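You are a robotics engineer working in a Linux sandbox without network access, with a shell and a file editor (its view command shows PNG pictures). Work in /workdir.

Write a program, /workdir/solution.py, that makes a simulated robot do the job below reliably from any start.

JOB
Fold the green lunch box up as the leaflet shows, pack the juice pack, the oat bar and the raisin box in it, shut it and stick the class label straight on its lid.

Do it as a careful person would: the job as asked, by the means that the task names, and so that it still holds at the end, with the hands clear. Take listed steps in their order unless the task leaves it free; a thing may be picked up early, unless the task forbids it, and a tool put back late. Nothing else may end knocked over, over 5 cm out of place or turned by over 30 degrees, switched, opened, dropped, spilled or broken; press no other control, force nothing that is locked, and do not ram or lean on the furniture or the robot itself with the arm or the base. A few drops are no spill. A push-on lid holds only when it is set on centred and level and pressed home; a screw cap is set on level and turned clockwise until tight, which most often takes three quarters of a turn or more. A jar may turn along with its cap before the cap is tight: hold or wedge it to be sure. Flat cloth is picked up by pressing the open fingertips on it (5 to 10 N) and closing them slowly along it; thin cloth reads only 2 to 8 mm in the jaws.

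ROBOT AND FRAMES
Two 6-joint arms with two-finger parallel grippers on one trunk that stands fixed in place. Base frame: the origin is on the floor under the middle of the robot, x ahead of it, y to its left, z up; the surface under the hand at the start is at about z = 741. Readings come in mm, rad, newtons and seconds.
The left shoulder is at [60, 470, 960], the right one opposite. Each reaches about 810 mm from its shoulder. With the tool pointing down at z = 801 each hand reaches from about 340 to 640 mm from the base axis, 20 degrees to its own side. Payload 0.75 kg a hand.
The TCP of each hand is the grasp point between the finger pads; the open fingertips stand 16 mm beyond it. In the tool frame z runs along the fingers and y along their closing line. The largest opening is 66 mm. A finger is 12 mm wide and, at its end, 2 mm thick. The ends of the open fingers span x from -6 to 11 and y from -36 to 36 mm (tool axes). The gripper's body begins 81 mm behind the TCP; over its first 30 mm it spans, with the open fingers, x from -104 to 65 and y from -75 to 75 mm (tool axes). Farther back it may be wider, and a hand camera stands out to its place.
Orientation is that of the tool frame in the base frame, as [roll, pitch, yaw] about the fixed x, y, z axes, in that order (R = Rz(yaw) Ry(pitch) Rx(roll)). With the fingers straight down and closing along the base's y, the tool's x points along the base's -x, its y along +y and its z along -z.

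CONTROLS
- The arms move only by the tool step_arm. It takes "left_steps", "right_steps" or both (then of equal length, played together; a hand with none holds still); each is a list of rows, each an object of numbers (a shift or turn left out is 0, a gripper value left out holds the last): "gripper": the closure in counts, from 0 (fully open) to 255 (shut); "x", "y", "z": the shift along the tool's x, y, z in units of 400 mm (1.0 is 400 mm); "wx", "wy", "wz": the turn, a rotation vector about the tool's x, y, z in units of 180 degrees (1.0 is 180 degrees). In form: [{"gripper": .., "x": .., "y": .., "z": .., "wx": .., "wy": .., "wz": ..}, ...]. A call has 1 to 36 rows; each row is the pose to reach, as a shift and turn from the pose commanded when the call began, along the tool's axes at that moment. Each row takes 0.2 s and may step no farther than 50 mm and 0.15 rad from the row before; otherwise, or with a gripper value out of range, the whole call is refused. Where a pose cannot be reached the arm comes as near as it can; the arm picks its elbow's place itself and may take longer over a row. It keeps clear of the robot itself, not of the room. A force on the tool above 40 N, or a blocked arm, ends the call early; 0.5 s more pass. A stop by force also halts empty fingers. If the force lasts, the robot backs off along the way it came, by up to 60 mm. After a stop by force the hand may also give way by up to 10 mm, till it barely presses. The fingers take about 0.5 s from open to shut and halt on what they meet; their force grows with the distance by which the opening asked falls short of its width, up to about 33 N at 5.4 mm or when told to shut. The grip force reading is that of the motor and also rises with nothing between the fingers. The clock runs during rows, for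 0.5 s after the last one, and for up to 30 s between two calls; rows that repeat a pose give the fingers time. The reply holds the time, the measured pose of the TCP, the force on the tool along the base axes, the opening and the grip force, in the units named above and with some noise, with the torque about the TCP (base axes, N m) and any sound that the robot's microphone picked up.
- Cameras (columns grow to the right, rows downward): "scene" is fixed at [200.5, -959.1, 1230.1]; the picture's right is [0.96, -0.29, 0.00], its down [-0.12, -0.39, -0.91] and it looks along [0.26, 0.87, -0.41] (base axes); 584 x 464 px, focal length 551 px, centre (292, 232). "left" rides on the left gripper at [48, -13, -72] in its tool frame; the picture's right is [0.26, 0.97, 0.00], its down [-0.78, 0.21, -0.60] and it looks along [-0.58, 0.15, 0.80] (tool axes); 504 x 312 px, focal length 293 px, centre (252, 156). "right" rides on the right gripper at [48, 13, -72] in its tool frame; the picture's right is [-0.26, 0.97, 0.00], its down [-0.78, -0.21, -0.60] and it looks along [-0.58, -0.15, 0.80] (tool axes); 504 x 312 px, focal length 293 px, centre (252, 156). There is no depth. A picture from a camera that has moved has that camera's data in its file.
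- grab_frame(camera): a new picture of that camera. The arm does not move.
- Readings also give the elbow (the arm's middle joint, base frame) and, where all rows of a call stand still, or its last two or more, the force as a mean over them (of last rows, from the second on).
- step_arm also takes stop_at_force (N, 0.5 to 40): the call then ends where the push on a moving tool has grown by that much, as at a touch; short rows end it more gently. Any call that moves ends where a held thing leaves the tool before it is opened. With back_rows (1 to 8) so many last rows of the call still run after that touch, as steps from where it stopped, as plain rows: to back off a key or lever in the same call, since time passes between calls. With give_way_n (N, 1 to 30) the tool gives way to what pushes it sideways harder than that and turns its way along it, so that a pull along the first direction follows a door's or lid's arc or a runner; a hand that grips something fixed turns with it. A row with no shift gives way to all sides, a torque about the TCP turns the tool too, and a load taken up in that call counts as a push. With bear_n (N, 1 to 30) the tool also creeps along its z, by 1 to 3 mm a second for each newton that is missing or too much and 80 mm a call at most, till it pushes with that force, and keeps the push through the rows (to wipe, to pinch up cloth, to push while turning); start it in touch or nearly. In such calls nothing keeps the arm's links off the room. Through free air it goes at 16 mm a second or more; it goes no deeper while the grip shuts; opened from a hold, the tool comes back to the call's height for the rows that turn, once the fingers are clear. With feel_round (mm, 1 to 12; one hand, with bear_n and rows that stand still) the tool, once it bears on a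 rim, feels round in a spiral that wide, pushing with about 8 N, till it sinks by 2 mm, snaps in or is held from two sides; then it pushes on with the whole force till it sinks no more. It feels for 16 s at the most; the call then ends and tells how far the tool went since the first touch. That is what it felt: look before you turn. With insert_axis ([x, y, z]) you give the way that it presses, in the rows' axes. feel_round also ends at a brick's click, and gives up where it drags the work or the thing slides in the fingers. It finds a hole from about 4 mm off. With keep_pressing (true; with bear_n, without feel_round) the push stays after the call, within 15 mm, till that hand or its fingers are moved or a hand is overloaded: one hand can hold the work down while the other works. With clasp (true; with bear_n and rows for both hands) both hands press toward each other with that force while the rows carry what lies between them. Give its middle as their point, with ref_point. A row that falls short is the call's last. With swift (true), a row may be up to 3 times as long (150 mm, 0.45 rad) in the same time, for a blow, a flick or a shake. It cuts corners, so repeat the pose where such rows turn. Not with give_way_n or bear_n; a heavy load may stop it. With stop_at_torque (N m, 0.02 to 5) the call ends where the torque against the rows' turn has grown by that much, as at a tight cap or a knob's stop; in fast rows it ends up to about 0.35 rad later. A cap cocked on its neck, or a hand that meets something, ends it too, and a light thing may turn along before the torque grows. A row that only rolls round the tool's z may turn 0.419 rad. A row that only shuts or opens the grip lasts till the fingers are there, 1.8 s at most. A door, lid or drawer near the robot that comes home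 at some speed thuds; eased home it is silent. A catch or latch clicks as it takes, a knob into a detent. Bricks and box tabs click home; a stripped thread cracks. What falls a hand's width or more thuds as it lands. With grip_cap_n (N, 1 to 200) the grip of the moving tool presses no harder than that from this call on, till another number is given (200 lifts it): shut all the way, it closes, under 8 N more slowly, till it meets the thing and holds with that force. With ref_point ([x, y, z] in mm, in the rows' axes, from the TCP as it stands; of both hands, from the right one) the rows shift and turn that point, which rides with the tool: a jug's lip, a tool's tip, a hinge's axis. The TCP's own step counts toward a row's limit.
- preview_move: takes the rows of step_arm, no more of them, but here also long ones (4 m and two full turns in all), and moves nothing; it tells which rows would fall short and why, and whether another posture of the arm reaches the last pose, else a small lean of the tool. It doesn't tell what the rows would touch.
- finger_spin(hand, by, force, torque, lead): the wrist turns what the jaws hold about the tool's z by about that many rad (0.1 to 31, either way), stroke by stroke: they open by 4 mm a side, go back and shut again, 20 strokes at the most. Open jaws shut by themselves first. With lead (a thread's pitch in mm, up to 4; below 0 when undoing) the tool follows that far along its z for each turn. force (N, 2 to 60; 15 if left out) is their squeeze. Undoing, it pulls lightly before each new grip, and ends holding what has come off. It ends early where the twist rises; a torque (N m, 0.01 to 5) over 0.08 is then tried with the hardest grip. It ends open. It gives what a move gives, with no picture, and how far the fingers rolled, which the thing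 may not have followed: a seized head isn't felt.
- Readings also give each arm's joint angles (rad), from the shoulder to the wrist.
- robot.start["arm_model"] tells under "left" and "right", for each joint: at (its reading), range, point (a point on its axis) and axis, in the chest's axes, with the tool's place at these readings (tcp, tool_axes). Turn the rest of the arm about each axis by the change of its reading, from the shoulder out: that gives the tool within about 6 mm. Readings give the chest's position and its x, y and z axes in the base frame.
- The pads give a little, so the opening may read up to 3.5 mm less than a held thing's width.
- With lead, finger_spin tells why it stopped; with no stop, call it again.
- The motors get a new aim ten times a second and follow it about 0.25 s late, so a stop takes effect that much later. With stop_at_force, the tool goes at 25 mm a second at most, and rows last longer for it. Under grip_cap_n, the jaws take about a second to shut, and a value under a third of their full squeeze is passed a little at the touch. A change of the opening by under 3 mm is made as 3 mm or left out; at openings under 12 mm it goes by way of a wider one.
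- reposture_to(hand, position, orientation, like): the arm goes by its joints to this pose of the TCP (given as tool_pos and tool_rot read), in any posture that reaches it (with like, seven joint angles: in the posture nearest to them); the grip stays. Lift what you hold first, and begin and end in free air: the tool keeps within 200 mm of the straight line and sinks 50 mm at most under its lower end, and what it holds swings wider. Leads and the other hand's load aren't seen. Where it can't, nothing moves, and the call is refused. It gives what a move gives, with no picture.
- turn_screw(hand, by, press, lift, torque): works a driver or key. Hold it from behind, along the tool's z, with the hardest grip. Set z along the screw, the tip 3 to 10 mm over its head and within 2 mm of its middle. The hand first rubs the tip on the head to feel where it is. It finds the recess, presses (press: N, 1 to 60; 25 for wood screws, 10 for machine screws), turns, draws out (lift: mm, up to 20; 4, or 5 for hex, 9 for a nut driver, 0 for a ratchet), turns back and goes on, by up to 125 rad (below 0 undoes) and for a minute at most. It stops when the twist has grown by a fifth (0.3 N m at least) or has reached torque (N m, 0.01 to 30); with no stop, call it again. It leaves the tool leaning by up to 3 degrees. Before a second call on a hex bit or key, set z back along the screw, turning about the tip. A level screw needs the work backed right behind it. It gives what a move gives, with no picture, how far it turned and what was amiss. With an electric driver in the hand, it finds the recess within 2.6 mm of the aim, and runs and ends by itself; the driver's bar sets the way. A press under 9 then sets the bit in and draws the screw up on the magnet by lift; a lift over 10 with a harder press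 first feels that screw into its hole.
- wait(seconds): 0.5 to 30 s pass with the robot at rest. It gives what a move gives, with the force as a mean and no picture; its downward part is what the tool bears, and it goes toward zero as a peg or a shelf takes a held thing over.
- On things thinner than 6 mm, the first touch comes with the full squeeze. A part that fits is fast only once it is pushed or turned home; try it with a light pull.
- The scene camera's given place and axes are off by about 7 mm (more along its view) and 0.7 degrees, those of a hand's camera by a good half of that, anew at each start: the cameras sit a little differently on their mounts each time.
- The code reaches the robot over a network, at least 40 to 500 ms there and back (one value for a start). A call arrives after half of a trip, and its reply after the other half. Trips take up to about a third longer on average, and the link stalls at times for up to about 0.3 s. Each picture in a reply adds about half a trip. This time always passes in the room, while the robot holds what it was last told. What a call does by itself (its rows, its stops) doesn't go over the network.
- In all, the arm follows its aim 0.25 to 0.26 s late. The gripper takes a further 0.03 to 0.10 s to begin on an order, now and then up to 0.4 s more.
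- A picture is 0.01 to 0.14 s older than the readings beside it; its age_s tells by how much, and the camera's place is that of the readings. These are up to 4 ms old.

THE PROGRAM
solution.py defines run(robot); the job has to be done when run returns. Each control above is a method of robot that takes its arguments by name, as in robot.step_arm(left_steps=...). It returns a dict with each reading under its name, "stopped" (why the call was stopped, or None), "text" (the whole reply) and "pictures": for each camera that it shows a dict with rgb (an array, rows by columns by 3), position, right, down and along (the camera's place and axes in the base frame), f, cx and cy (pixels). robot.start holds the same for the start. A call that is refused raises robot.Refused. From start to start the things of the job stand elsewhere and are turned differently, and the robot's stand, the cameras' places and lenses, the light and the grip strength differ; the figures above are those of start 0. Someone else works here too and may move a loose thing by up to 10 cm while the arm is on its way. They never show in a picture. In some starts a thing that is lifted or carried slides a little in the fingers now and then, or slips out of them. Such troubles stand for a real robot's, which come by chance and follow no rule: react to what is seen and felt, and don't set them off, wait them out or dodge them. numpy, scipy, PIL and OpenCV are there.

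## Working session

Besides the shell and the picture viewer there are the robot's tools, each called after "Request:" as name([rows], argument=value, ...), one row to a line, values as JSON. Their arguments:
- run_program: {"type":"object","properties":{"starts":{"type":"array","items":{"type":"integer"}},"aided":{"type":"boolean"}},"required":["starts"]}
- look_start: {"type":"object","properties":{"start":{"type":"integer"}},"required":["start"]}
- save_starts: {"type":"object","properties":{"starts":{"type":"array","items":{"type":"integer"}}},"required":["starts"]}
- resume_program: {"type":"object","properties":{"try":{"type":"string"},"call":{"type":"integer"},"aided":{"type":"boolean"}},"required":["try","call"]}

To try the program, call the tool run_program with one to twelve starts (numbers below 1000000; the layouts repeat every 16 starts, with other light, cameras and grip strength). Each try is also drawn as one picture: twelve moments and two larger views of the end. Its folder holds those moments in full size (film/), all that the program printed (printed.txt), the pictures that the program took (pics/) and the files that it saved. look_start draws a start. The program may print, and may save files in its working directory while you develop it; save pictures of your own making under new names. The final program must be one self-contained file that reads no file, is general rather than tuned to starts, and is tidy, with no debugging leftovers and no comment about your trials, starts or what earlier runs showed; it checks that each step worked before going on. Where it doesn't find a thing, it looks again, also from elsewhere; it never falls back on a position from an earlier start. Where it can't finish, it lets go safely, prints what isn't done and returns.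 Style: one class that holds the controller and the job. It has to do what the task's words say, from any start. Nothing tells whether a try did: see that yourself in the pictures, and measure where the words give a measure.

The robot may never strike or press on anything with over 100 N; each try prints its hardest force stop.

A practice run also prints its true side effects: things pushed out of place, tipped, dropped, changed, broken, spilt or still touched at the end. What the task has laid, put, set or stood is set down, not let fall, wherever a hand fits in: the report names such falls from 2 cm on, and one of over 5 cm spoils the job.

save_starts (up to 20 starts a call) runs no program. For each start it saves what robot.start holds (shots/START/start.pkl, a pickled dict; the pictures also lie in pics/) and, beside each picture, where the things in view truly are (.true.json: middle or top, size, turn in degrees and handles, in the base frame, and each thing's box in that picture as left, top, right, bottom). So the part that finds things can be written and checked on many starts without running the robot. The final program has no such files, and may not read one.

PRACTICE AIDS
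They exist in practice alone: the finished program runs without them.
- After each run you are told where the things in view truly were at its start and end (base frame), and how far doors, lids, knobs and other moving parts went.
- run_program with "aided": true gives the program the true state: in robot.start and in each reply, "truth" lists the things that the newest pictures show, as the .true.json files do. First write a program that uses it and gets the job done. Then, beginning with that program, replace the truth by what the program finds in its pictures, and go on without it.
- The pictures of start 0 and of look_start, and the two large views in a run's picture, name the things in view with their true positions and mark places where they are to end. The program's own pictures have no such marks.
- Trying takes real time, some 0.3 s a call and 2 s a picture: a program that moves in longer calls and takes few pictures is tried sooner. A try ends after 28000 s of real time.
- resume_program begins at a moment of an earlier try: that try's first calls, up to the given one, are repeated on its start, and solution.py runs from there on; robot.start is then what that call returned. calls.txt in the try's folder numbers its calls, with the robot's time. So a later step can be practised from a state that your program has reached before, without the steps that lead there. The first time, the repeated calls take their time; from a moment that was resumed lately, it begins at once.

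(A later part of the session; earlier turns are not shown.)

Request:
run_program(starts=[98,99,100,101,102,103,108,110,111,113])

```text
start 98: the program ran to its end; ended at 1425 s after 699 calls; force stops 0; side effects: none; picture: runs/159_start98/film.png
truly, at the start (base frame, mm): green lunch box middle [312.0, 430.0, 750.0], turned -15.0 degrees; juice pack middle [594.0, 207.0, 763.0], turned 6.0 degrees; green lunch box inside top [313.0, 434.0, 751.0], turned -15.0 degrees; oat bar middle [613.0, 527.0, 757.0], turned -6.0 degrees; raisin box middle [724.0, 405.0, 757.0], turned 98.0 degrees; class label middle [170.0, 785.0, 823.0], turned -53.0 degrees; green lunch box back wall middle [333.0, 511.0, 750.0], turned to -0.0 degrees (shut 90.0, open 0.0); green lunch box right outer wall middle [436.0, 398.0, 750.0], turned to -0.0 degrees (shut 90.0, open 0.0); green lunch box right back ear middle [448.0, 479.0, 750.0], turned to 0.0 degrees (shut 90.0, open 0.0); green lunch box right wall top middle [467.0, 390.0, 750.0], turned to 0.0 degrees (shut 90.0, open 0.0); green lunch box front wall middle [291.0, 350.0, 750.0], turned to 0.0 degrees (shut 90.0, open 0.0); green lunch box right front ear middle [406.0, 321.0, 750.0], turned to -0.0 degrees (shut 90.0, open 0.0); green lunch box right inner wall middle [498.0, 382.0, 750.0], turned to 0.0 degrees (shut 90.0, open 0.0); green lunch box lid middle [354.0, 589.0, 750.0], turned to -0.0 degrees (shut 90.0, open 0.0); green lunch box right lid wing middle [459.0, 563.0, 750.0], turned to 0.0 degrees (shut 90.0, open 0.0); green lunch box left back ear middle [218.0, 539.0, 750.0], turned to 0.0 degrees (shut 90.0, open 0.0)
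truly, at the end (base frame, mm): class label middle [322.0, 468.0, 807.0], turned 55.0 degrees; green lunch box lid middle [313.0, 461.0, 805.0], turned to 91.5 degrees (shut 90.0, open 0.0); green lunch box left wall top middle [259.0, 383.0, 808.0], turned to 86.9 degrees (shut 90.0, open 0.0); green lunch box right wall top middle [368.0, 539.0, 808.0], turned to 83.7 degrees (shut 90.0, open 0.0); green lunch box left lid wing middle [263.0, 390.0, 784.0], turned to 88.9 degrees (shut 90.0, open 0.0); green lunch box left inner wall middle [261.0, 386.0, 780.0], turned to 92.4 degrees (shut 90.0, open 0.0); green lunch box left outer wall middle [257.0, 380.0, 779.0], turned to 89.5 degrees (shut 90.0, open 0.0); green lunch box right lid wing middle [363.0, 533.0, 784.0], turned to 89.0 degrees (shut 90.0, open 0.0); green lunch box tuck flap middle [356.0, 432.0, 777.0], turned to 88.0 degrees (shut 90.0, open 0.0); green lunch box front wall middle [358.0, 430.0, 778.0], turned to 89.3 degrees (shut 90.0, open 0.0); green lunch box right inner wall middle [366.0, 536.0, 780.0], turned to 95.6 degrees (shut 90.0, open 0.0); green lunch box right outer wall middle [370.0, 542.0, 779.0], turned to 89.6 degrees (shut 90.0, open 0.0); label feeder middle [204.0, 811.0, 786.0], turned -53.0 degrees
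truly, parts that move: green lunch box back wall turns from 90 (shut) to 0 (open) degrees: -0 at the start, -0.1 to 140.9 on the way, 91.2 at the end; green lunch box right outer wall turns from 90 (shut) to 0 (open) degrees: -0 at the start, -0 to 90.7 on the way, 89.6 at the end; green lunch box right back ear turns from 90 (shut) to 0 (open) degrees: 0 at the start, -6.6 to 131.1 on the way, 89.5 at the end; green lunch box right wall top turns from 90 (shut) to 0 (open) degrees: 0 at the start, 0 to 98.1 on the way, 83.7 at the end; green lunch box front wall turns from 90 (shut) to 0 (open) degrees: 0 at the start, 0 to 149.1 on the way, 89.3 at the end; green lunch box right front ear turns from 90 (shut) to 0 (open) degrees: -0 at the start, -31.6 to 142 on the way, 89.5 at the end; green lunch box right inner wall turns from 90 (shut) to 0 (open) degrees: 0 at the start, 0 to 100 on the way, 95.6 at the end; green lunch box lid turns from 90 (shut) to 0 (open) degrees: -0 at the start, -1.6 to 91.5 on the way, 91.5 at the end
The label lies on the lid, 1 degrees from straight.

start 99: the program ran to its end; ended at 1547 s after 717 calls; force stops 0; side effects: none; picture: runs/159_start99/film.png
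truly, at the start (base frame, mm): green lunch box middle [354.0, -8.0, 742.0], turned -39.0 degrees; juice pack middle [376.0, -325.0, 756.0], turned 147.0 degrees; green lunch box inside top [357.0, -5.0, 744.0], turned -39.0 degrees; oat bar middle [660.0, -250.0, 749.0], turned 114.0 degrees; raisin box middle [551.0, -313.0, 750.0], turned 36.0 degrees; class label middle [263.0, 394.0, 816.0], turned -63.0 degrees; green lunch box right front ear middle [396.0, -146.0, 742.0], turned to -0.0 degrees (shut 90.0, open 0.0); green lunch box left back ear middle [313.0, 130.0, 742.0], turned to 0.0 degrees (shut 90.0, open 0.0); green lunch box front wall middle [303.0, -73.0, 742.0], turned to 0.0 degrees (shut 90.0, open 0.0); green lunch box back wall middle [406.0, 57.0, 742.0], turned to -0.0 degrees (shut 90.0, open 0.0); green lunch box right outer wall middle [454.0, -88.0, 742.0], turned to -0.0 degrees (shut 90.0, open 0.0); green lunch box right wall top middle [479.0, -108.0, 742.0], turned to 0.0 degrees (shut 90.0, open 0.0); green lunch box left outer wall middle [255.0, 72.0, 742.0], turned to -0.0 degrees (shut 90.0, open 0.0); green lunch box right inner wall middle [504.0, -128.0, 742.0], turned to 0.0 degrees (shut 90.0, open 0.0); green lunch box left lid wing middle [373.0, 188.0, 742.0], turned to 0.0 degrees (shut 90.0, open 0.0); green lunch box left wall top middle [230.0, 92.0, 742.0], turned to 0.0 degrees (shut 90.0, open 0.0)
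truly, at the end (base frame, mm): class label middle [443.0, 57.0, 800.0], turned 131.0 degrees; label feeder middle [301.0, 414.0, 778.0], turned -63.0 degrees; green lunch box right wall top middle [386.0, 120.0, 801.0], turned to 81.2 degrees (shut 90.0, open 0.0); green lunch box right outer wall middle [384.0, 122.0, 772.0], turned to 89.6 degrees (shut 90.0, open 0.0)
truly, parts that move: green lunch box right front ear turns from 90 (shut) to 0 (open) degrees: -0 at the start, -14.9 to 141.2 on the way, 89.5 at the end; green lunch box left back ear turns from 90 (shut) to 0 (open) degrees: 0 at the start, -7 to 130.1 on the way, 89.5 at the end; green lunch box front wall turns from 90 (shut) to 0 (open) degrees: 0 at the start, 0 to 142.5 on the way, 89.2 at the end; green lunch box back wall turns from 90 (shut) to 0 (open) degrees: -0 at the start, -0 to 139.5 on the way, 91.3 at the end; green lunch box right outer wall turns from 90 (shut) to 0 (open) degrees: -0 at the start, -2.8 to 92.1 on the way, 89.6 at the end; green lunch box right wall top turns from 90 (shut) to 0 (open) degrees: 0 at the start, 0 to 82.8 on the way, 81.2 at the end; green lunch box left outer wall turns from 90 (shut) to 0 (open) degrees: -0 at the start, -0 to 91.6 on the way, 89.6 at the end; green lunch box right inner wall turns from 90 (shut) to 0 (open) degrees: 0 at the start, 0 to 114.2 on the way, 98 at the end
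The label lies on the lid, 2 degrees from straight.

start 100: the program ran to its end; ended at 1636 s after 799 calls; force stops 1, the hardest at 45 N; side effects: none; picture: runs/159_start100/film.png
truly, at the start (base frame, mm): green lunch box middle [355.0, -97.0, 745.0], turned -100.0 degrees; juice pack middle [627.0, -315.0, 758.0], turned 110.0 degrees; green lunch box inside top [359.0, -98.0, 746.0], turned -100.0 degrees; oat bar middle [361.0, -508.0, 752.0], turned -81.0 degrees; raisin box middle [355.0, -367.0, 752.0], turned -63.0 degrees; class label middle [623.0, 246.0, 819.0], turned -86.0 degrees; green lunch box left front ear middle [295.0, 33.0, 745.0], turned to -0.0 degrees (shut 90.0, open 0.0); green lunch box front wall middle [274.0, -83.0, 745.0], turned to -0.0 degrees (shut 90.0, open 0.0); green lunch box left outer wall middle [377.0, 29.0, 745.0], turned to -0.0 degrees (shut 90.0, open 0.0); green lunch box left wall top middle [382.0, 60.0, 745.0], turned to 0.0 degrees (shut 90.0, open 0.0); green lunch box left inner wall middle [387.0, 92.0, 745.0], turned to 0.0 degrees (shut 90.0, open 0.0); green lunch box right inner wall middle [323.0, -286.0, 745.0], turned to 0.0 degrees (shut 90.0, open 0.0); green lunch box left back ear middle [456.0, 6.0, 745.0], turned to 0.0 degrees (shut 90.0, open 0.0); green lunch box right wall top middle [329.0, -255.0, 745.0], turned to 0.0 degrees (shut 90.0, open 0.0); green lunch box back wall middle [437.0, -111.0, 745.0], turned to -0.0 degrees (shut 90.0, open 0.0); green lunch box right front ear middle [255.0, -200.0, 745.0], turned to -0.0 degrees (shut 90.0, open 0.0)
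truly, at the end (base frame, mm): class label middle [423.0, 17.0, 803.0], turned -154.0 degrees
truly, parts that move: green lunch box left front ear turns from 90 (shut) to 0 (open) degrees: -0 at the start, -18.7 to 142.1 on the way, 89.5 at the end; green lunch box front wall turns from 90 (shut) to 0 (open) degrees: -0 at the start, -1.7 to 143.7 on the way, 89.3 at the end; green lunch box left outer wall turns from 90 (shut) to 0 (open) degrees: -0 at the start, -0 to 91.3 on the way, 89.6 at the end; green lunch box left wall top turns from 90 (shut) to 0 (open) degrees: 0 at the start, 0 to 93.4 on the way, 83.1 at the end; green lunch box left inner wall turns from 90 (shut) to 0 (open) degrees: 0 at the start, 0 to 100.1 on the way, 96.2 at the end; green lunch box right inner wall turns from 90 (shut) to 0 (open) degrees: 0 at the start, 0 to 110.9 on the way, 98.3 at the end; green lunch box left back ear turns from 90 (shut) to 0 (open) degrees: 0 at the start, -6.9 to 129.5 on the way, 89.5 at the end; green lunch box right wall top turns from 90 (shut) to 0 (open) degrees: 0 at the start, 0 to 82.7 on the way, 80.9 at the end
The label lies on the lid, 1 degrees from straight.

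start 101: the program ran to its end; ended at 1673 s after 700 calls; force stops 0; side effects: none; picture: runs/159_start101/film.png
truly, at the start (base frame, mm): green lunch box middle [240.0, 11.0, 737.0], turned -84.0 degrees; juice pack middle [368.0, -310.0, 750.0], turned 35.0 degrees; green lunch box inside top [244.0, 11.0, 738.0], turned -84.0 degrees; oat bar middle [493.0, -235.0, 744.0], turned -128.0 degrees; raisin box middle [564.0, 29.0, 744.0], turned -161.0 degrees; class label middle [355.0, 405.0, 810.0], turned -69.0 degrees; green lunch box left lid wing middle [394.0, 134.0, 737.0], turned to 0.0 degrees (shut 90.0, open 0.0); green lunch box left back ear middle [310.0, 137.0, 737.0], turned to 0.0 degrees (shut 90.0, open 0.0); green lunch box lid middle [404.0, 27.0, 737.0], turned to -0.0 degrees (shut 90.0, open 0.0); green lunch box back wall middle [323.0, 19.0, 737.0], turned to -0.0 degrees (shut 90.0, open 0.0); green lunch box tuck flap middle [481.0, 34.0, 737.0], turned to -0.0 degrees (shut 90.0, open 0.0); green lunch box right back ear middle [333.0, -99.0, 737.0], turned to 0.0 degrees (shut 90.0, open 0.0); green lunch box right inner wall middle [259.0, -180.0, 737.0], turned to 0.0 degrees (shut 90.0, open 0.0); green lunch box right lid wing middle [415.0, -81.0, 737.0], turned to 0.0 degrees (shut 90.0, open 0.0); green lunch box right wall top middle [256.0, -148.0, 737.0], turned to 0.0 degrees (shut 90.0, open 0.0); green lunch box left outer wall middle [228.0, 138.0, 737.0], turned to -0.0 degrees (shut 90.0, open 0.0)
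truly, at the end (base frame, mm): class label middle [337.0, -128.0, 794.0], turned 94.0 degrees; label feeder middle [395.0, 421.0, 773.0], turned -69.0 degrees; green lunch box right wall top middle [341.0, -214.0, 795.0], turned to 83.2 degrees (shut 90.0, open 0.0); green lunch box right outer wall middle [341.0, -217.0, 766.0], turned to 89.6 degrees (shut 90.0, open 0.0); green lunch box right inner wall middle [341.0, -210.0, 767.0], turned to 96.1 degrees (shut 90.0, open 0.0); green lunch box right lid wing middle [341.0, -206.0, 771.0], turned to 89.0 degrees (shut 90.0, open 0.0); green lunch box lid middle [335.0, -119.0, 792.0], turned to 91.5 degrees (shut 90.0, open 0.0); green lunch box front wall middle [280.0, -123.0, 765.0], turned to 89.4 degrees (shut 90.0, open 0.0); green lunch box tuck flap middle [283.0, -122.0, 764.0], turned to 88.1 degrees (shut 90.0, open 0.0)
truly, parts that move: green lunch box left lid wing turns from 90 (shut) to 0 (open) degrees: 0 at the start, 0 to 142.5 on the way, 89 at the end; green lunch box left back ear turns from 90 (shut) to 0 (open) degrees: 0 at the start, -1.3 to 129.5 on the way, 89.5 at the end; green lunch box lid turns from 90 (shut) to 0 (open) degrees: -0 at the start, -1.4 to 91.5 on the way, 91.5 at the end; green lunch box back wall turns from 90 (shut) to 0 (open) degrees: -0 at the start, -0.1 to 140.8 on the way, 91.1 at the end; green lunch box tuck flap turns from 90 (shut) to 0 (open) degrees: -0 at the start, -7.8 to 125.8 on the way, 88.1 at the end; green lunch box right back ear turns from 90 (shut) to 0 (open) degrees: 0 at the start, -7.6 to 130.2 on the way, 89.5 at the end; green lunch box right inner wall turns from 90 (shut) to 0 (open) degrees: 0 at the start, 0 to 105.8 on the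 way, 96.1 at the end; green lunch box right lid wing turns from 90 (shut) to 0 (open) degrees: 0 at the start, -25.8 to 139.2 on the way, 89 at the end
The label lies on the lid, 0 degrees from straight.

start 102: the program ran to its end; ended at 1748 s after 763 calls; force stops 0; side effects: none; picture: runs/159_start102/film.png
truly, at the start (base frame, mm): green lunch box middle [395.0, 45.0, 741.0], turned -102.0 degrees; juice pack middle [459.0, -246.0, 755.0], turned -130.0 degrees; green lunch box inside top [399.0, 44.0, 743.0], turned -102.0 degrees; oat bar middle [614.0, -254.0, 748.0], turned -173.0 degrees; raisin box middle [660.0, -139.0, 749.0], turned -17.0 degrees; class label middle [497.0, 388.0, 815.0], turned -76.0 degrees; green lunch box right inner wall middle [355.0, -143.0, 741.0], turned to 0.0 degrees (shut 90.0, open 0.0); green lunch box front wall middle [314.0, 62.0, 741.0], turned to 0.0 degrees (shut 90.0, open 0.0); green lunch box left front ear middle [340.0, 178.0, 741.0], turned to -0.0 degrees (shut 90.0, open 0.0); green lunch box right wall top middle [361.0, -112.0, 741.0], turned to 0.0 degrees (shut 90.0, open 0.0); green lunch box left outer wall middle [421.0, 169.0, 741.0], turned to -0.0 degrees (shut 90.0, open 0.0); green lunch box right back ear middle [450.0, -88.0, 741.0], turned to 0.0 degrees (shut 90.0, open 0.0); green lunch box right outer wall middle [368.0, -80.0, 741.0], turned to -0.0 degrees (shut 90.0, open 0.0); green lunch box left wall top middle [428.0, 201.0, 741.0], turned to 0.0 degrees (shut 90.0, open 0.0); green lunch box back wall middle [476.0, 27.0, 741.0], turned to -0.0 degrees (shut 90.0, open 0.0); green lunch box right lid wing middle [534.0, -96.0, 741.0], turned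 to 0.0 degrees (shut 90.0, open 0.0)
truly, at the end (base frame, mm): green lunch box middle [405.0, 58.0, 741.0], turned -76.0 degrees; class label middle [407.0, 43.0, 812.0], turned -77.0 degrees; label feeder middle [538.0, 398.0, 777.0], turned -76.0 degrees
truly, parts that move: green lunch box right inner wall turns from 90 (shut) to 0 (open) degrees: 0 at the start, 0 to 110.9 on the way, 98.2 at the end; green lunch box front wall turns from 90 (shut) to 0 (open) degrees: 0 at the start, 0 to 143.1 on the way, 89.7 at the end; green lunch box left front ear turns from 90 (shut) to 0 (open) degrees: -0 at the start, -16.7 to 140.4 on the way, 89.5 at the end; green lunch box right wall top turns from 90 (shut) to 0 (open) degrees: 0 at the start, 0 to 84.7 on the way, 81 at the end; green lunch box left outer wall turns from 90 (shut) to 0 (open) degrees: -0 at the start, -5 to 91.6 on the way, 89.5 at the end; green lunch box right back ear turns from 90 (shut) to 0 (open) degrees: 0 at the start, -7 to 129.7 on the way, 89.5 at the end; green lunch box right outer wall turns from 90 (shut) to 0 (open) degrees: -0 at the start, -0 to 91.9 on the way, 89.6 at the end; green lunch box left wall top turns from 90 (shut) to 0 (open) degrees: 0 at the start, 0 to 98 on the way, 85.1 at the end
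The label lies on the lid, 2 degrees from straight.

start 103: the program ran to its end; ended at 1508 s after 710 calls; force stops 0; side effects: none; picture: runs/159_start103/film.png
truly, at the start (base frame, mm): green lunch box middle [533.0, -575.0, 742.0], turned 66.0 degrees; juice pack middle [38.0, -779.0, 755.0], turned -172.0 degrees; green lunch box inside top [530.0, -573.0, 743.0], turned 66.0 degrees; oat bar middle [239.0, -631.0, 749.0], turned 114.0 degrees; raisin box middle [165.0, -885.0, 749.0], turned -156.0 degrees; class label middle [751.0, -509.0, 816.0], turned -146.0 degrees; green lunch box right lid wing middle [425.0, -410.0, 742.0], turned to 0.0 degrees (shut 90.0, open 0.0); green lunch box tuck flap middle [311.0, -478.0, 742.0], turned to -0.0 degrees (shut 90.0, open 0.0); green lunch box lid middle [383.0, -509.0, 742.0], turned to -0.0 degrees (shut 90.0, open 0.0); green lunch box right back ear middle [506.0, -433.0, 742.0], turned to 0.0 degrees (shut 90.0, open 0.0); green lunch box back wall middle [457.0, -542.0, 742.0], turned to -0.0 degrees (shut 90.0, open 0.0); green lunch box left lid wing middle [339.0, -608.0, 742.0], turned to 0.0 degrees (shut 90.0, open 0.0); green lunch box right outer wall middle [584.0, -458.0, 742.0], turned to -0.0 degrees (shut 90.0, open 0.0); green lunch box left back ear middle [411.0, -651.0, 742.0], turned to 0.0 degrees (shut 90.0, open 0.0); green lunch box right wall top middle [597.0, -428.0, 742.0], turned to 0.0 degrees (shut 90.0, open 0.0); green lunch box right inner wall middle [610.0, -399.0, 742.0], turned to 0.0 degrees (shut 90.0, open 0.0)
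truly, at the end (base frame, mm): class label middle [381.0, -631.0, 799.0], turned -27.0 degrees; green lunch box right wall top middle [308.0, -593.0, 800.0], turned to 83.6 degrees (shut 90.0, open 0.0); green lunch box right outer wall middle [305.0, -591.0, 771.0], turned to 89.5 degrees (shut 90.0, open 0.0); green lunch box right inner wall middle [311.0, -595.0, 772.0], turned to 95.6 degrees (shut 90.0, open 0.0); green lunch box lid middle [392.0, -637.0, 797.0], turned to 91.5 degrees (shut 90.0, open 0.0); green lunch box front wall middle [417.0, -589.0, 771.0], turned to 89.4 degrees (shut 90.0, open 0.0); green lunch box tuck flap middle [416.0, -592.0, 770.0], turned to 88.1 degrees (shut 90.0, open 0.0); green lunch box back wall middle [367.0, -684.0, 771.0], turned to 91.1 degrees (shut 90.0, open 0.0); green lunch box left wall top middle [477.0, -681.0, 800.0], turned to 79.7 degrees (shut 90.0, open 0.0); green lunch box left inner wall middle [473.0, -679.0, 773.0], turned to 99.5 degrees (shut 90.0, open 0.0); green lunch box left outer wall middle [479.0, -683.0, 771.0], turned to 89.6 degrees (shut 90.0, open 0.0)
truly, parts that move: green lunch box right lid wing turns from 90 (shut) to 0 (open) degrees: 0 at the start, -15.2 to 141.9 on the way, 89 at the end; green lunch box tuck flap turns from 90 (shut) to 0 (open) degrees: -0 at the start, -5.4 to 123.8 on the way, 88.1 at the end; green lunch box lid turns from 90 (shut) to 0 (open) degrees: -0 at the start, -7.8 to 91.5 on the way, 91.5 at the end; green lunch box right back ear turns from 90 (shut) to 0 (open) degrees: 0 at the start, -5.9 to 128.1 on the way, 89.5 at the end; green lunch box back wall turns from 90 (shut) to 0 (open) degrees: -0 at the start, -0.1 to 139.5 on the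 way, 91.1 at the end; green lunch box left lid wing turns from 90 (shut) to 0 (open) degrees: 0 at the start, -5.2 to 140.2 on the way, 89 at the end; green lunch box right outer wall turns from 90 (shut) to 0 (open) degrees: -0 at the start, -1.1 to 90.4 on the way, 89.5 at the end; green lunch box left back ear turns from 90 (shut) to 0 (open) degrees: 0 at the start, -1.6 to 109.1 on the way, 89.5 at the end
Setback in folding the box: the fingers missed the juice pack
Setback in packing the oat bar: the fingers missed the oat bar
The label lies on the lid, 0 degrees from straight.

start 108: the program ran to its end; ended at 1665 s after 715 calls; force stops 1, the hardest at 40 N; side effects: none; picture: runs/159_start108/film.png
truly, at the start (base frame, mm): green lunch box middle [413.0, 209.0, 740.0], turned -55.0 degrees; juice pack middle [436.0, -248.0, 753.0], turned -49.0 degrees; green lunch box inside top [416.0, 212.0, 741.0], turned -55.0 degrees; oat bar middle [576.0, -106.0, 747.0], turned 146.0 degrees; raisin box middle [448.0, -85.0, 747.0], turned 93.0 degrees; class label middle [435.0, 546.0, 813.0], turned -91.0 degrees; green lunch box left outer wall middle [339.0, 313.0, 740.0], turned to -0.0 degrees (shut 90.0, open 0.0); green lunch box left wall top middle [320.0, 340.0, 740.0], turned to 0.0 degrees (shut 90.0, open 0.0); green lunch box left back ear middle [410.0, 353.0, 740.0], turned to 0.0 degrees (shut 90.0, open 0.0); green lunch box left inner wall middle [302.0, 365.0, 740.0], turned to 0.0 degrees (shut 90.0, open 0.0); green lunch box left front ear middle [277.0, 259.0, 740.0], turned to -0.0 degrees (shut 90.0, open 0.0); green lunch box back wall middle [480.0, 257.0, 740.0], turned to -0.0 degrees (shut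 90.0, open 0.0); green lunch box left lid wing middle [484.0, 393.0, 740.0], turned to 0.0 degrees (shut 90.0, open 0.0); green lunch box front wall middle [345.0, 161.0, 740.0], turned to 0.0 degrees (shut 90.0, open 0.0); green lunch box lid middle [547.0, 305.0, 740.0], turned to -0.0 degrees (shut 90.0, open 0.0); green lunch box right front ear middle [415.0, 65.0, 740.0], turned to -0.0 degrees (shut 90.0, open 0.0)
truly, at the end (base frame, mm): class label middle [404.0, 234.0, 797.0], turned -156.0 degrees; label feeder middle [478.0, 545.0, 776.0], turned -91.0 degrees; green lunch box front wall middle [399.0, 284.0, 768.0], turned to 89.4 degrees (shut 90.0, open 0.0); green lunch box tuck flap middle [400.0, 281.0, 767.0], turned to 88.1 degrees (shut 90.0, open 0.0); green lunch box right wall top middle [333.0, 197.0, 798.0], turned to 82.2 degrees (shut 90.0, open 0.0); green lunch box lid middle [421.0, 234.0, 795.0], turned to 91.5 degrees (shut 90.0, open 0.0); green lunch box right lid wing middle [340.0, 199.0, 774.0], turned to 89.0 degrees (shut 90.0, open 0.0); green lunch box right inner wall middle [336.0, 198.0, 770.0], turned to 97.1 degrees (shut 90.0, open 0.0); green lunch box right outer wall middle [330.0, 195.0, 769.0], turned to 89.6 degrees (shut 90.0, open 0.0); green lunch box left wall top middle [508.0, 272.0, 798.0], turned to 79.6 degrees (shut 90.0, open 0.0); green lunch box left lid wing middle [501.0, 268.0, 774.0], turned to 89.0 degrees (shut 90.0, open 0.0); green lunch box left inner wall middle [504.0, 270.0, 770.0], turned to 99.6 degrees (shut 90.0, open 0.0); green lunch box left outer wall middle [511.0, 273.0, 769.0], turned to 89.6 degrees (shut 90.0, open 0.0); green lunch box back wall middle [441.0, 185.0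, 769.0], turned to 91.1 degrees (shut 90.0, open 0.0)
truly, parts that move: green lunch box left outer wall turns from 90 (shut) to 0 (open) degrees: -0 at the start, -0 to 92.1 on the way, 89.6 at the end; green lunch box left wall top turns from 90 (shut) to 0 (open) degrees: 0 at the start, 0 to 82.7 on the way, 79.6 at the end; green lunch box left back ear turns from 90 (shut) to 0 (open) degrees: 0 at the start, -4 to 130.4 on the way, 89.5 at the end; green lunch box left inner wall turns from 90 (shut) to 0 (open) degrees: 0 at the start, 0 to 111.5 on the way, 99.6 at the end; green lunch box left front ear turns from 90 (shut) to 0 (open) degrees: -0 at the start, -33.1 to 142.1 on the way, 89.5 at the end; green lunch box back wall turns from 90 (shut) to 0 (open) degrees: -0 at the start, -0 to 139.2 on the way, 91.1 at the end; green lunch box left lid wing turns from 90 (shut) to 0 (open) degrees: 0 at the start, -18.5 to 142 on the way, 89 at the end; green lunch box front wall turns from 90 (shut) to 0 (open) degrees: 0 at the start, -2 to 149.4 on the way, 89.4 at the end
Setback in packing the raisin box: stopped in row 5 (right hand): the force on the tool passed its limit at 40 N (the readings are from after the stop); the commanded pose is now the measured one
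Setback in packing the raisin box: the fingers missed the raisin box
The label lies on the lid, 0 degrees from straight.

start 110: the program ran to its end; ended at 1475 s after 693 calls; force stops 0; side effects: none; picture: runs/159_start110/film.png
truly, at the start (base frame, mm): green lunch box middle [330.0, -94.0, 748.0], turned -124.0 degrees; juice pack middle [326.0, -523.0, 762.0], turned -129.0 degrees; green lunch box inside top [333.0, -96.0, 750.0], turned -124.0 degrees; oat bar middle [260.0, -400.0, 755.0], turned -66.0 degrees; raisin box middle [447.0, -398.0, 756.0], turned -7.0 degrees; class label middle [598.0, 250.0, 822.0], turned -118.0 degrees; green lunch box front wall middle [261.0, -47.0, 748.0], turned to 0.0 degrees (shut 90.0, open 0.0); green lunch box left front ear middle [328.0, 50.0, 748.0], turned to -0.0 degrees (shut 90.0, open 0.0); green lunch box left outer wall middle [401.0, 12.0, 748.0], turned to -0.0 degrees (shut 90.0, open 0.0); green lunch box right front ear middle [196.0, -146.0, 748.0], turned to -0.0 degrees (shut 90.0, open 0.0); green lunch box back wall middle [399.0, -140.0, 748.0], turned to -0.0 degrees (shut 90.0, open 0.0); green lunch box left wall top middle [419.0, 39.0, 748.0], turned to 0.0 degrees (shut 90.0, open 0.0); green lunch box right outer wall middle [258.0, -199.0, 748.0], turned to -0.0 degrees (shut 90.0, open 0.0); green lunch box left back ear middle [464.0, -41.0, 748.0], turned to 0.0 degrees (shut 90.0, open 0.0); green lunch box left inner wall middle [437.0, 65.0, 748.0], turned to 0.0 degrees (shut 90.0, open 0.0); green lunch box right wall top middle [240.0, -226.0, 748.0], turned to 0.0 degrees (shut 90.0, open 0.0)
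truly, at the end (base frame, mm): green lunch box middle [443.0, 38.0, 748.0], turned -154.0 degrees; class label middle [429.0, 34.0, 805.0], turned -154.0 degrees
truly, parts that move: green lunch box front wall turns from 90 (shut) to 0 (open) degrees: 0 at the start, 0 to 143.7 on the way, 89.3 at the end; green lunch box left front ear turns from 90 (shut) to 0 (open) degrees: -0 at the start, -18.1 to 140.5 on the way, 89.5 at the end; green lunch box left outer wall turns from 90 (shut) to 0 (open) degrees: -0 at the start, -2.4 to 90.6 on the way, 89.5 at the end; green lunch box right front ear turns from 90 (shut) to 0 (open) degrees: -0 at the start, -15.8 to 142.3 on the way, 89.5 at the end; green lunch box back wall turns from 90 (shut) to 0 (open) degrees: -0 at the start, -0 to 139.7 on the way, 91.1 at the end; green lunch box left wall top turns from 90 (shut) to 0 (open) degrees: 0 at the start, -0.9 to 87.7 on the way, 86.1 at the end; green lunch box right outer wall turns from 90 (shut) to 0 (open) degrees: -0 at the start, -0 to 91.8 on the way, 89.6 at the end; green lunch box left back ear turns from 90 (shut) to 0 (open) degrees: 0 at the start, -1.3 to 130.3 on the way, 89.5 at the end
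The label lies on the lid, 0 degrees from straight.

start 111: the program ran to its end; ended at 1672 s after 771 calls; force stops 1, the hardest at 44 N; side effects: none; picture: runs/159_start111/film.png
truly, at the start (base frame, mm): green lunch box middle [372.0, -6.0, 747.0], turned 27.0 degrees; juice pack middle [510.0, -333.0, 761.0], turned -176.0 degrees; green lunch box inside top [371.0, -3.0, 749.0], turned 27.0 degrees; oat bar middle [397.0, -297.0, 754.0], turned 37.0 degrees; raisin box middle [298.0, -324.0, 755.0], turned 137.0 degrees; class label middle [296.0, 337.0, 821.0], turned -73.0 degrees; green lunch box back wall middle [335.0, 68.0, 747.0], turned to -0.0 degrees (shut 90.0, open 0.0); green lunch box lid middle [298.0, 141.0, 747.0], turned to -0.0 degrees (shut 90.0, open 0.0); green lunch box right back ear middle [442.0, 120.0, 747.0], turned to 0.0 degrees (shut 90.0, open 0.0); green lunch box right lid wing middle [395.0, 190.0, 747.0], turned to 0.0 degrees (shut 90.0, open 0.0); green lunch box left back ear middle [230.0, 13.0, 747.0], turned to 0.0 degrees (shut 90.0, open 0.0); green lunch box right outer wall middle [486.0, 51.0, 747.0], turned to -0.0 degrees (shut 90.0, open 0.0); green lunch box left lid wing middle [202.0, 92.0, 747.0], turned to 0.0 degrees (shut 90.0, open 0.0); green lunch box tuck flap middle [263.0, 210.0, 747.0], turned to -0.0 degrees (shut 90.0, open 0.0); green lunch box right wall top middle [515.0, 66.0, 747.0], turned to 0.0 degrees (shut 90.0, open 0.0); green lunch box left outer wall middle [259.0, -64.0, 747.0], turned to -0.0 degrees (shut 90.0, open 0.0)
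truly, at the end (base frame, mm): class label middle [444.0, 73.0, 805.0], turned -165.0 degrees; label feeder middle [337.0, 350.0, 783.0], turned -73.0 degrees
truly, parts that move: green lunch box back wall turns from 90 (shut) to 0 (open) degrees: -0 at the start, -0.1 to 141.5 on the way, 91.1 at the end; green lunch box lid turns from 90 (shut) to 0 (open) degrees: -0 at the start, -1.1 to 91.5 on the way, 91.5 at the end; green lunch box right back ear turns from 90 (shut) to 0 (open) degrees: 0 at the start, -8.4 to 130.2 on the way, 89.5 at the end; green lunch box right lid wing turns from 90 (shut) to 0 (open) degrees: 0 at the start, 0 to 142.6 on the way, 89 at the end; green lunch box left back ear turns from 90 (shut) to 0 (open) degrees: 0 at the start, -11.3 to 128.7 on the way, 89.5 at the end; green lunch box right outer wall turns from 90 (shut) to 0 (open) degrees: -0 at the start, -0.1 to 92 on the way, 89.5 at the end; green lunch box left lid wing turns from 90 (shut) to 0 (open) degrees: 0 at the start, -0.2 to 141 on the way, 89 at the end; green lunch box tuck flap turns from 90 (shut) to 0 (open) degrees: -0 at the start, -3.6 to 118.5 on the way, 88.1 at the end
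Setback in folding the box: stopped in row 27 (right hand): the held thing left the tool; the commanded pose is now the measured one
Setback in folding the box: the fingers missed the oat bar
Setback in folding the box: stopped in row 1 (right hand): the held thing left the tool; the commanded pose is now the measured one
The label lies on the lid, 1 degrees from straight.

start 113: the program ran to its end; ended at 1578 s after 744 calls; force stops 0; side effects: none; picture: runs/159_start113/film.png
truly, at the start (base frame, mm): green lunch box middle [406.0, 114.0, 735.0], turned 100.0 degrees; juice pack middle [401.0, -222.0, 749.0], turned -45.0 degrees; green lunch box inside top [402.0, 113.0, 737.0], turned 100.0 degrees; oat bar middle [571.0, -125.0, 742.0], turned -66.0 degrees; raisin box middle [315.0, -150.0, 743.0], turned -80.0 degrees; class label middle [277.0, 546.0, 809.0], turned -69.0 degrees; green lunch box left inner wall middle [438.0, -75.0, 735.0], turned to 0.0 degrees (shut 90.0, open 0.0); green lunch box left wall top middle [433.0, -44.0, 735.0], turned to 0.0 degrees (shut 90.0, open 0.0); leaflet middle [609.0, 384.0, 866.0], turned -56.0 degrees; green lunch box right front ear middle [467.0, 244.0, 735.0], turned to -0.0 degrees (shut 90.0, open 0.0); green lunch box right wall top middle [379.0, 271.0, 735.0], turned to 0.0 degrees (shut 90.0, open 0.0); green lunch box right inner wall middle [374.0, 303.0, 735.0], turned to 0.0 degrees (shut 90.0, open 0.0); green lunch box right outer wall middle [385.0, 240.0, 735.0], turned to -0.0 degrees (shut 90.0, open 0.0); green lunch box left back ear middle [345.0, -17.0, 735.0], turned to 0.0 degrees (shut 90.0, open 0.0); green lunch box left outer wall middle [427.0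, -12.0, 735.0], turned to -0.0 degrees (shut 90.0, open 0.0); green lunch box left lid wing middle [261.0, -20.0, 735.0], turned to 0.0 degrees (shut 90.0, open 0.0)
truly, at the end (base frame, mm): class label middle [297.0, 169.0, 793.0], turned 96.0 degrees; label feeder middle [316.0, 561.0, 771.0], turned -69.0 degrees; green lunch box right wall top middle [283.0, 252.0, 794.0], turned to 84.5 degrees (shut 90.0, open 0.0); green lunch box right outer wall middle [283.0, 255.0, 764.0], turned to 89.5 degrees (shut 90.0, open 0.0); green lunch box right lid wing middle [283.0, 244.0, 770.0], turned to 89.0 degrees (shut 90.0, open 0.0); green lunch box right inner wall middle [283.0, 248.0, 765.0], turned to 94.8 degrees (shut 90.0, open 0.0); green lunch box lid middle [292.0, 157.0, 791.0], turned to 91.4 degrees (shut 90.0, open 0.0); leaflet middle [609.0, 384.0, 866.0], turned -56.0 degrees; green lunch box front wall middle [347.0, 163.0, 764.0], turned to 89.3 degrees (shut 90.0, open 0.0); green lunch box tuck flap middle [344.0, 162.0, 763.0], turned to 88.2 degrees (shut 90.0, open 0.0)
truly, parts that move: green lunch box left inner wall turns from 90 (shut) to 0 (open) degrees: 0 at the start, -0.1 to 100.6 on the way, 96.1 at the end; green lunch box left wall top turns from 90 (shut) to 0 (open) degrees: 0 at the start, 0 to 95.9 on the way, 83.1 at the end; green lunch box right front ear turns from 90 (shut) to 0 (open) degrees: -0 at the start, -13.7 to 143.7 on the way, 89.5 at the end; green lunch box right wall top turns from 90 (shut) to 0 (open) degrees: 0 at the start, 0 to 85.9 on the way, 84.5 at the end; green lunch box right inner wall turns from 90 (shut) to 0 (open) degrees: 0 at the start, 0 to 120.4 on the way, 94.8 at the end;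 green lunch box right outer wall turns from 90 (shut) to 0 (open) degrees: -0 at the start, -2 to 92 on the way, 89.5 at the end; green lunch box left back ear turns from 90 (shut) to 0 (open) degrees: 0 at the start, -6.1 to 130.7 on the way, 89.5 at the end; green lunch box left outer wall turns from 90 (shut) to 0 (open) degrees: -0 at the start, -0 to 91.5 on the way, 89.6 at the end
The label lies on the lid, 0 degrees from straight.
```

```bash
cd /workdir; python3 dev/ends.py 159 98 99 100 101 102 103 108 110 111 113; ls runs | tail -15; cmp solution.py runs/159_start98/solution.py && echo same; wc -l solution.py
```

```text
158_start93
158_start94
158_start95
158_start96
158_start97
159_start100
159_start101
159_start102
159_start103
159_start108
159_start110
159_start111
159_start113
159_start98
159_start99
same
2457 solution.py
```

View /tmp/m.png

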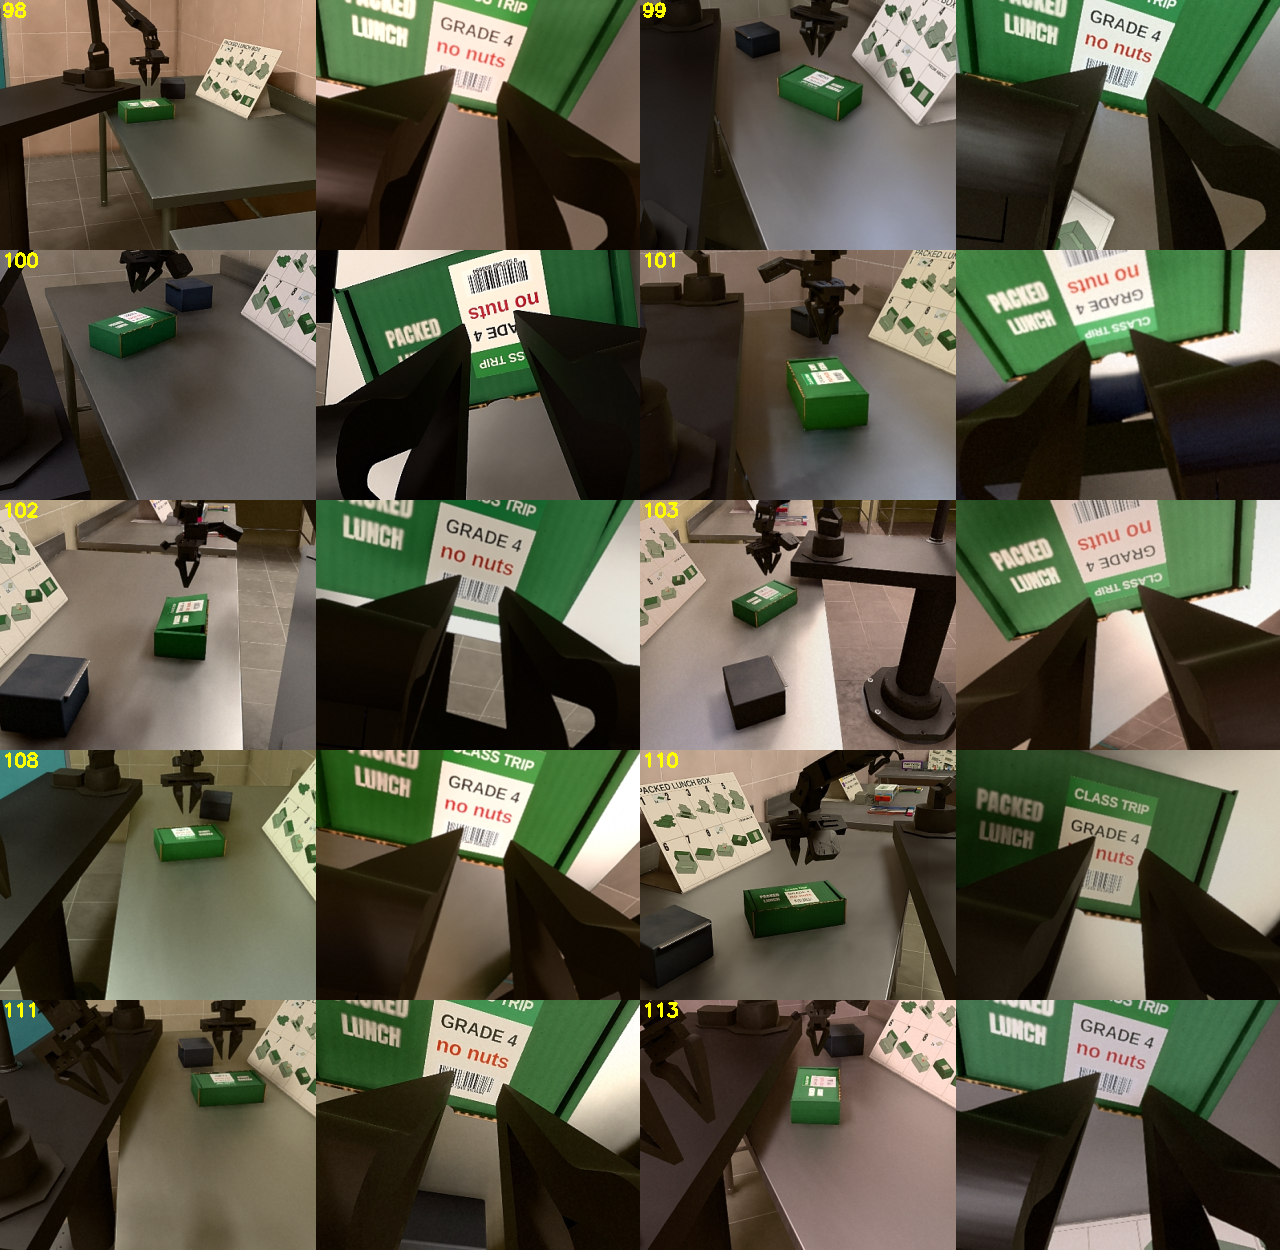

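```bash
cd /workdir; cat runs/159_start102/printed.txt; ls runs/159_start102; ls runs/159_start102/pics | grep png | tail -40; ls runs/159_start102/film
```

```text
The label lies on the lid, 2 degrees from straight.
calls.txt
film
film.png
pics
printed.txt
solution.py
667_right.png
668_scene.png
670_scene.png
671_right.png
678_scene.png
679_right.png
682_scene.png
683_right.png
685_scene.png
686_right.png
688_scene.png
689_right.png
691_scene.png
692_right.png
694_scene.png
695_right.png
697_scene.png
698_right.png
710_right.png
711_scene.png
714_right.png
715_scene.png
716_right.png
717_scene.png
718_scene.png
721_left.png
724_scene.png
725_right.png
746_right.png
747_scene.png
749_right.png
750_scene.png
753_left.png
762_scene.png
763_left.png
776_left.png
778_scene.png
779_left.png
781_scene.png
782_left.png
00_0s.png
01_462s.png
02_914s.png
03_1143s.png
04_1309s.png
05_1421s.png
06_1514s.png
07_1565s.png
08_1582s.png
09_1614s.png
10_1717s.png
11_1748s.png
```

View /workdir/runs/159_start102/film.png

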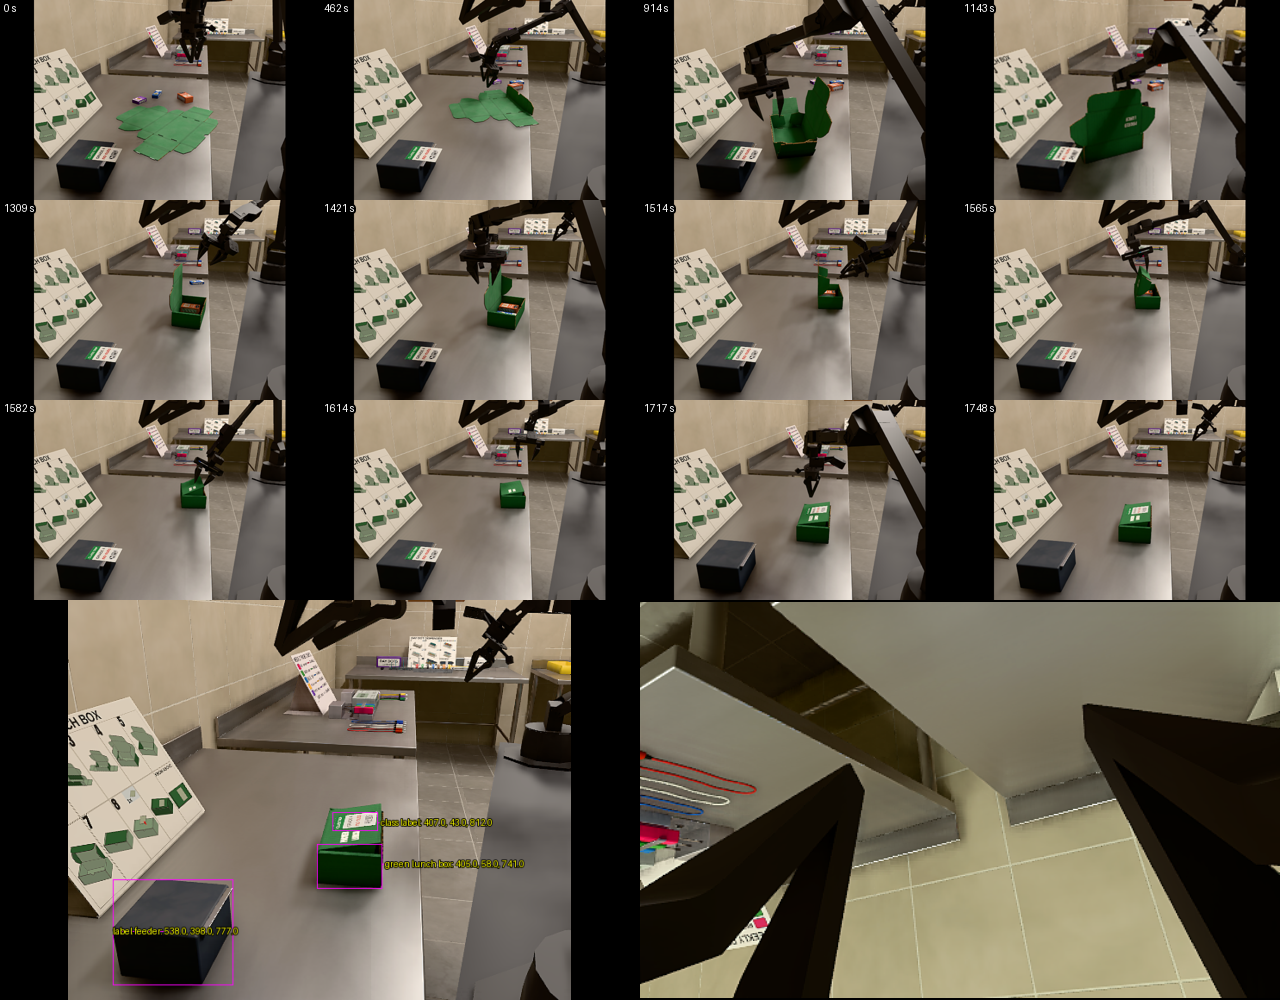

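```bash
cd /workdir; ls runs/159_start102/pics | grep png | tail -62 | head -30 | tr '\n' ' '; python3 /tmp/sh.py 159_start102 4 0.75 667_right 671_right 679_right 683_right 686_right 689_right 692_right 695_right 698_right 710_right 714_right 716_right; sed -n 660,722p runs/159_start102/calls.txt | cut -c1-170
```

```text
606_scene.png 607_right.png 614_right.png 615_scene.png 617_right.png 618_scene.png 621_scene.png 622_left.png 629_left.png 630_scene.png 633_scene.png 634_right.png 641_right.png 642_scene.png 644_right.png 645_scene.png 648_scene.png 649_right.png 656_right.png 657_scene.png 659_scene.png 660_right.png 667_right.png 668_scene.png 670_scene.png 671_right.png 678_scene.png 679_right.png 682_scene.png 683_right.png 660 1579.2 s grab_frame
661 1579.6 s grab_frame
662 1581.4 s step_arm
663 1581.6 s grab_frame
664 1581.9 s grab_frame
665 1583.7 s step_arm
666 1585.1 s step_arm
667 1586.2 s step_arm
668 1587.9 s step_arm
669 1588.8 s step_arm
670 1590.7 s step_arm
671 1592.0 s step_arm
672 1593.3 s step_arm
673 1594.2 s step_arm
674 1602.8 s wait
675 1605.0 s step_arm
676 1605.2 s grab_frame
677 1605.5 s grab_frame
678 1607.6 s step_arm
679 1608.5 s reposture_to
680 1608.7 s grab_frame
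681 1609.0 s grab_frame
682 1612.5 s grab_frame
683 1612.8 s grab_frame
684 1613.8 s grab_frame
685 1619.4 s step_arm
686 1624.0 s step_arm
687 1624.1 s grab_frame
688 1633.3 s step_arm
689 1638.0 s step_arm
690 1638.2 s grab_frame
691 1638.5 s grab_frame
692 1641.0 s step_arm
693 1641.9 s step_arm
694 1642.8 s step_arm
695 1643.9 s step_arm
696 1645.0 s step_arm
697 1646.1 s step_arm
698 1647.3 s step_arm
699 1648.4 s step_arm
700 1649.5 s step_arm
701 1650.6 s step_arm
702 1651.7 s step_arm
703 1652.8 s step_arm
704 1653.9 s step_arm
705 1655.0 s step_arm
706 1656.1 s step_arm
707 1657.2 s step_arm
708 1658.3 s step_arm
709 1659.5 s step_arm
710 1660.6 s step_arm
711 1662.0 s step_arm
712 1662.2 s grab_frame
713 1662.5 s grab_frame
714 1664.6 s step_arm
715 1664.8 s grab_frame
716 1665.3 s grab_frame
717 1670.9 s step_arm
718 1674.9 s step_arm
719 1675.1 s grab_frame
720 1678.3 s step_arm
721 1679.3 s step_arm
722 1680.2 s step_arm
```

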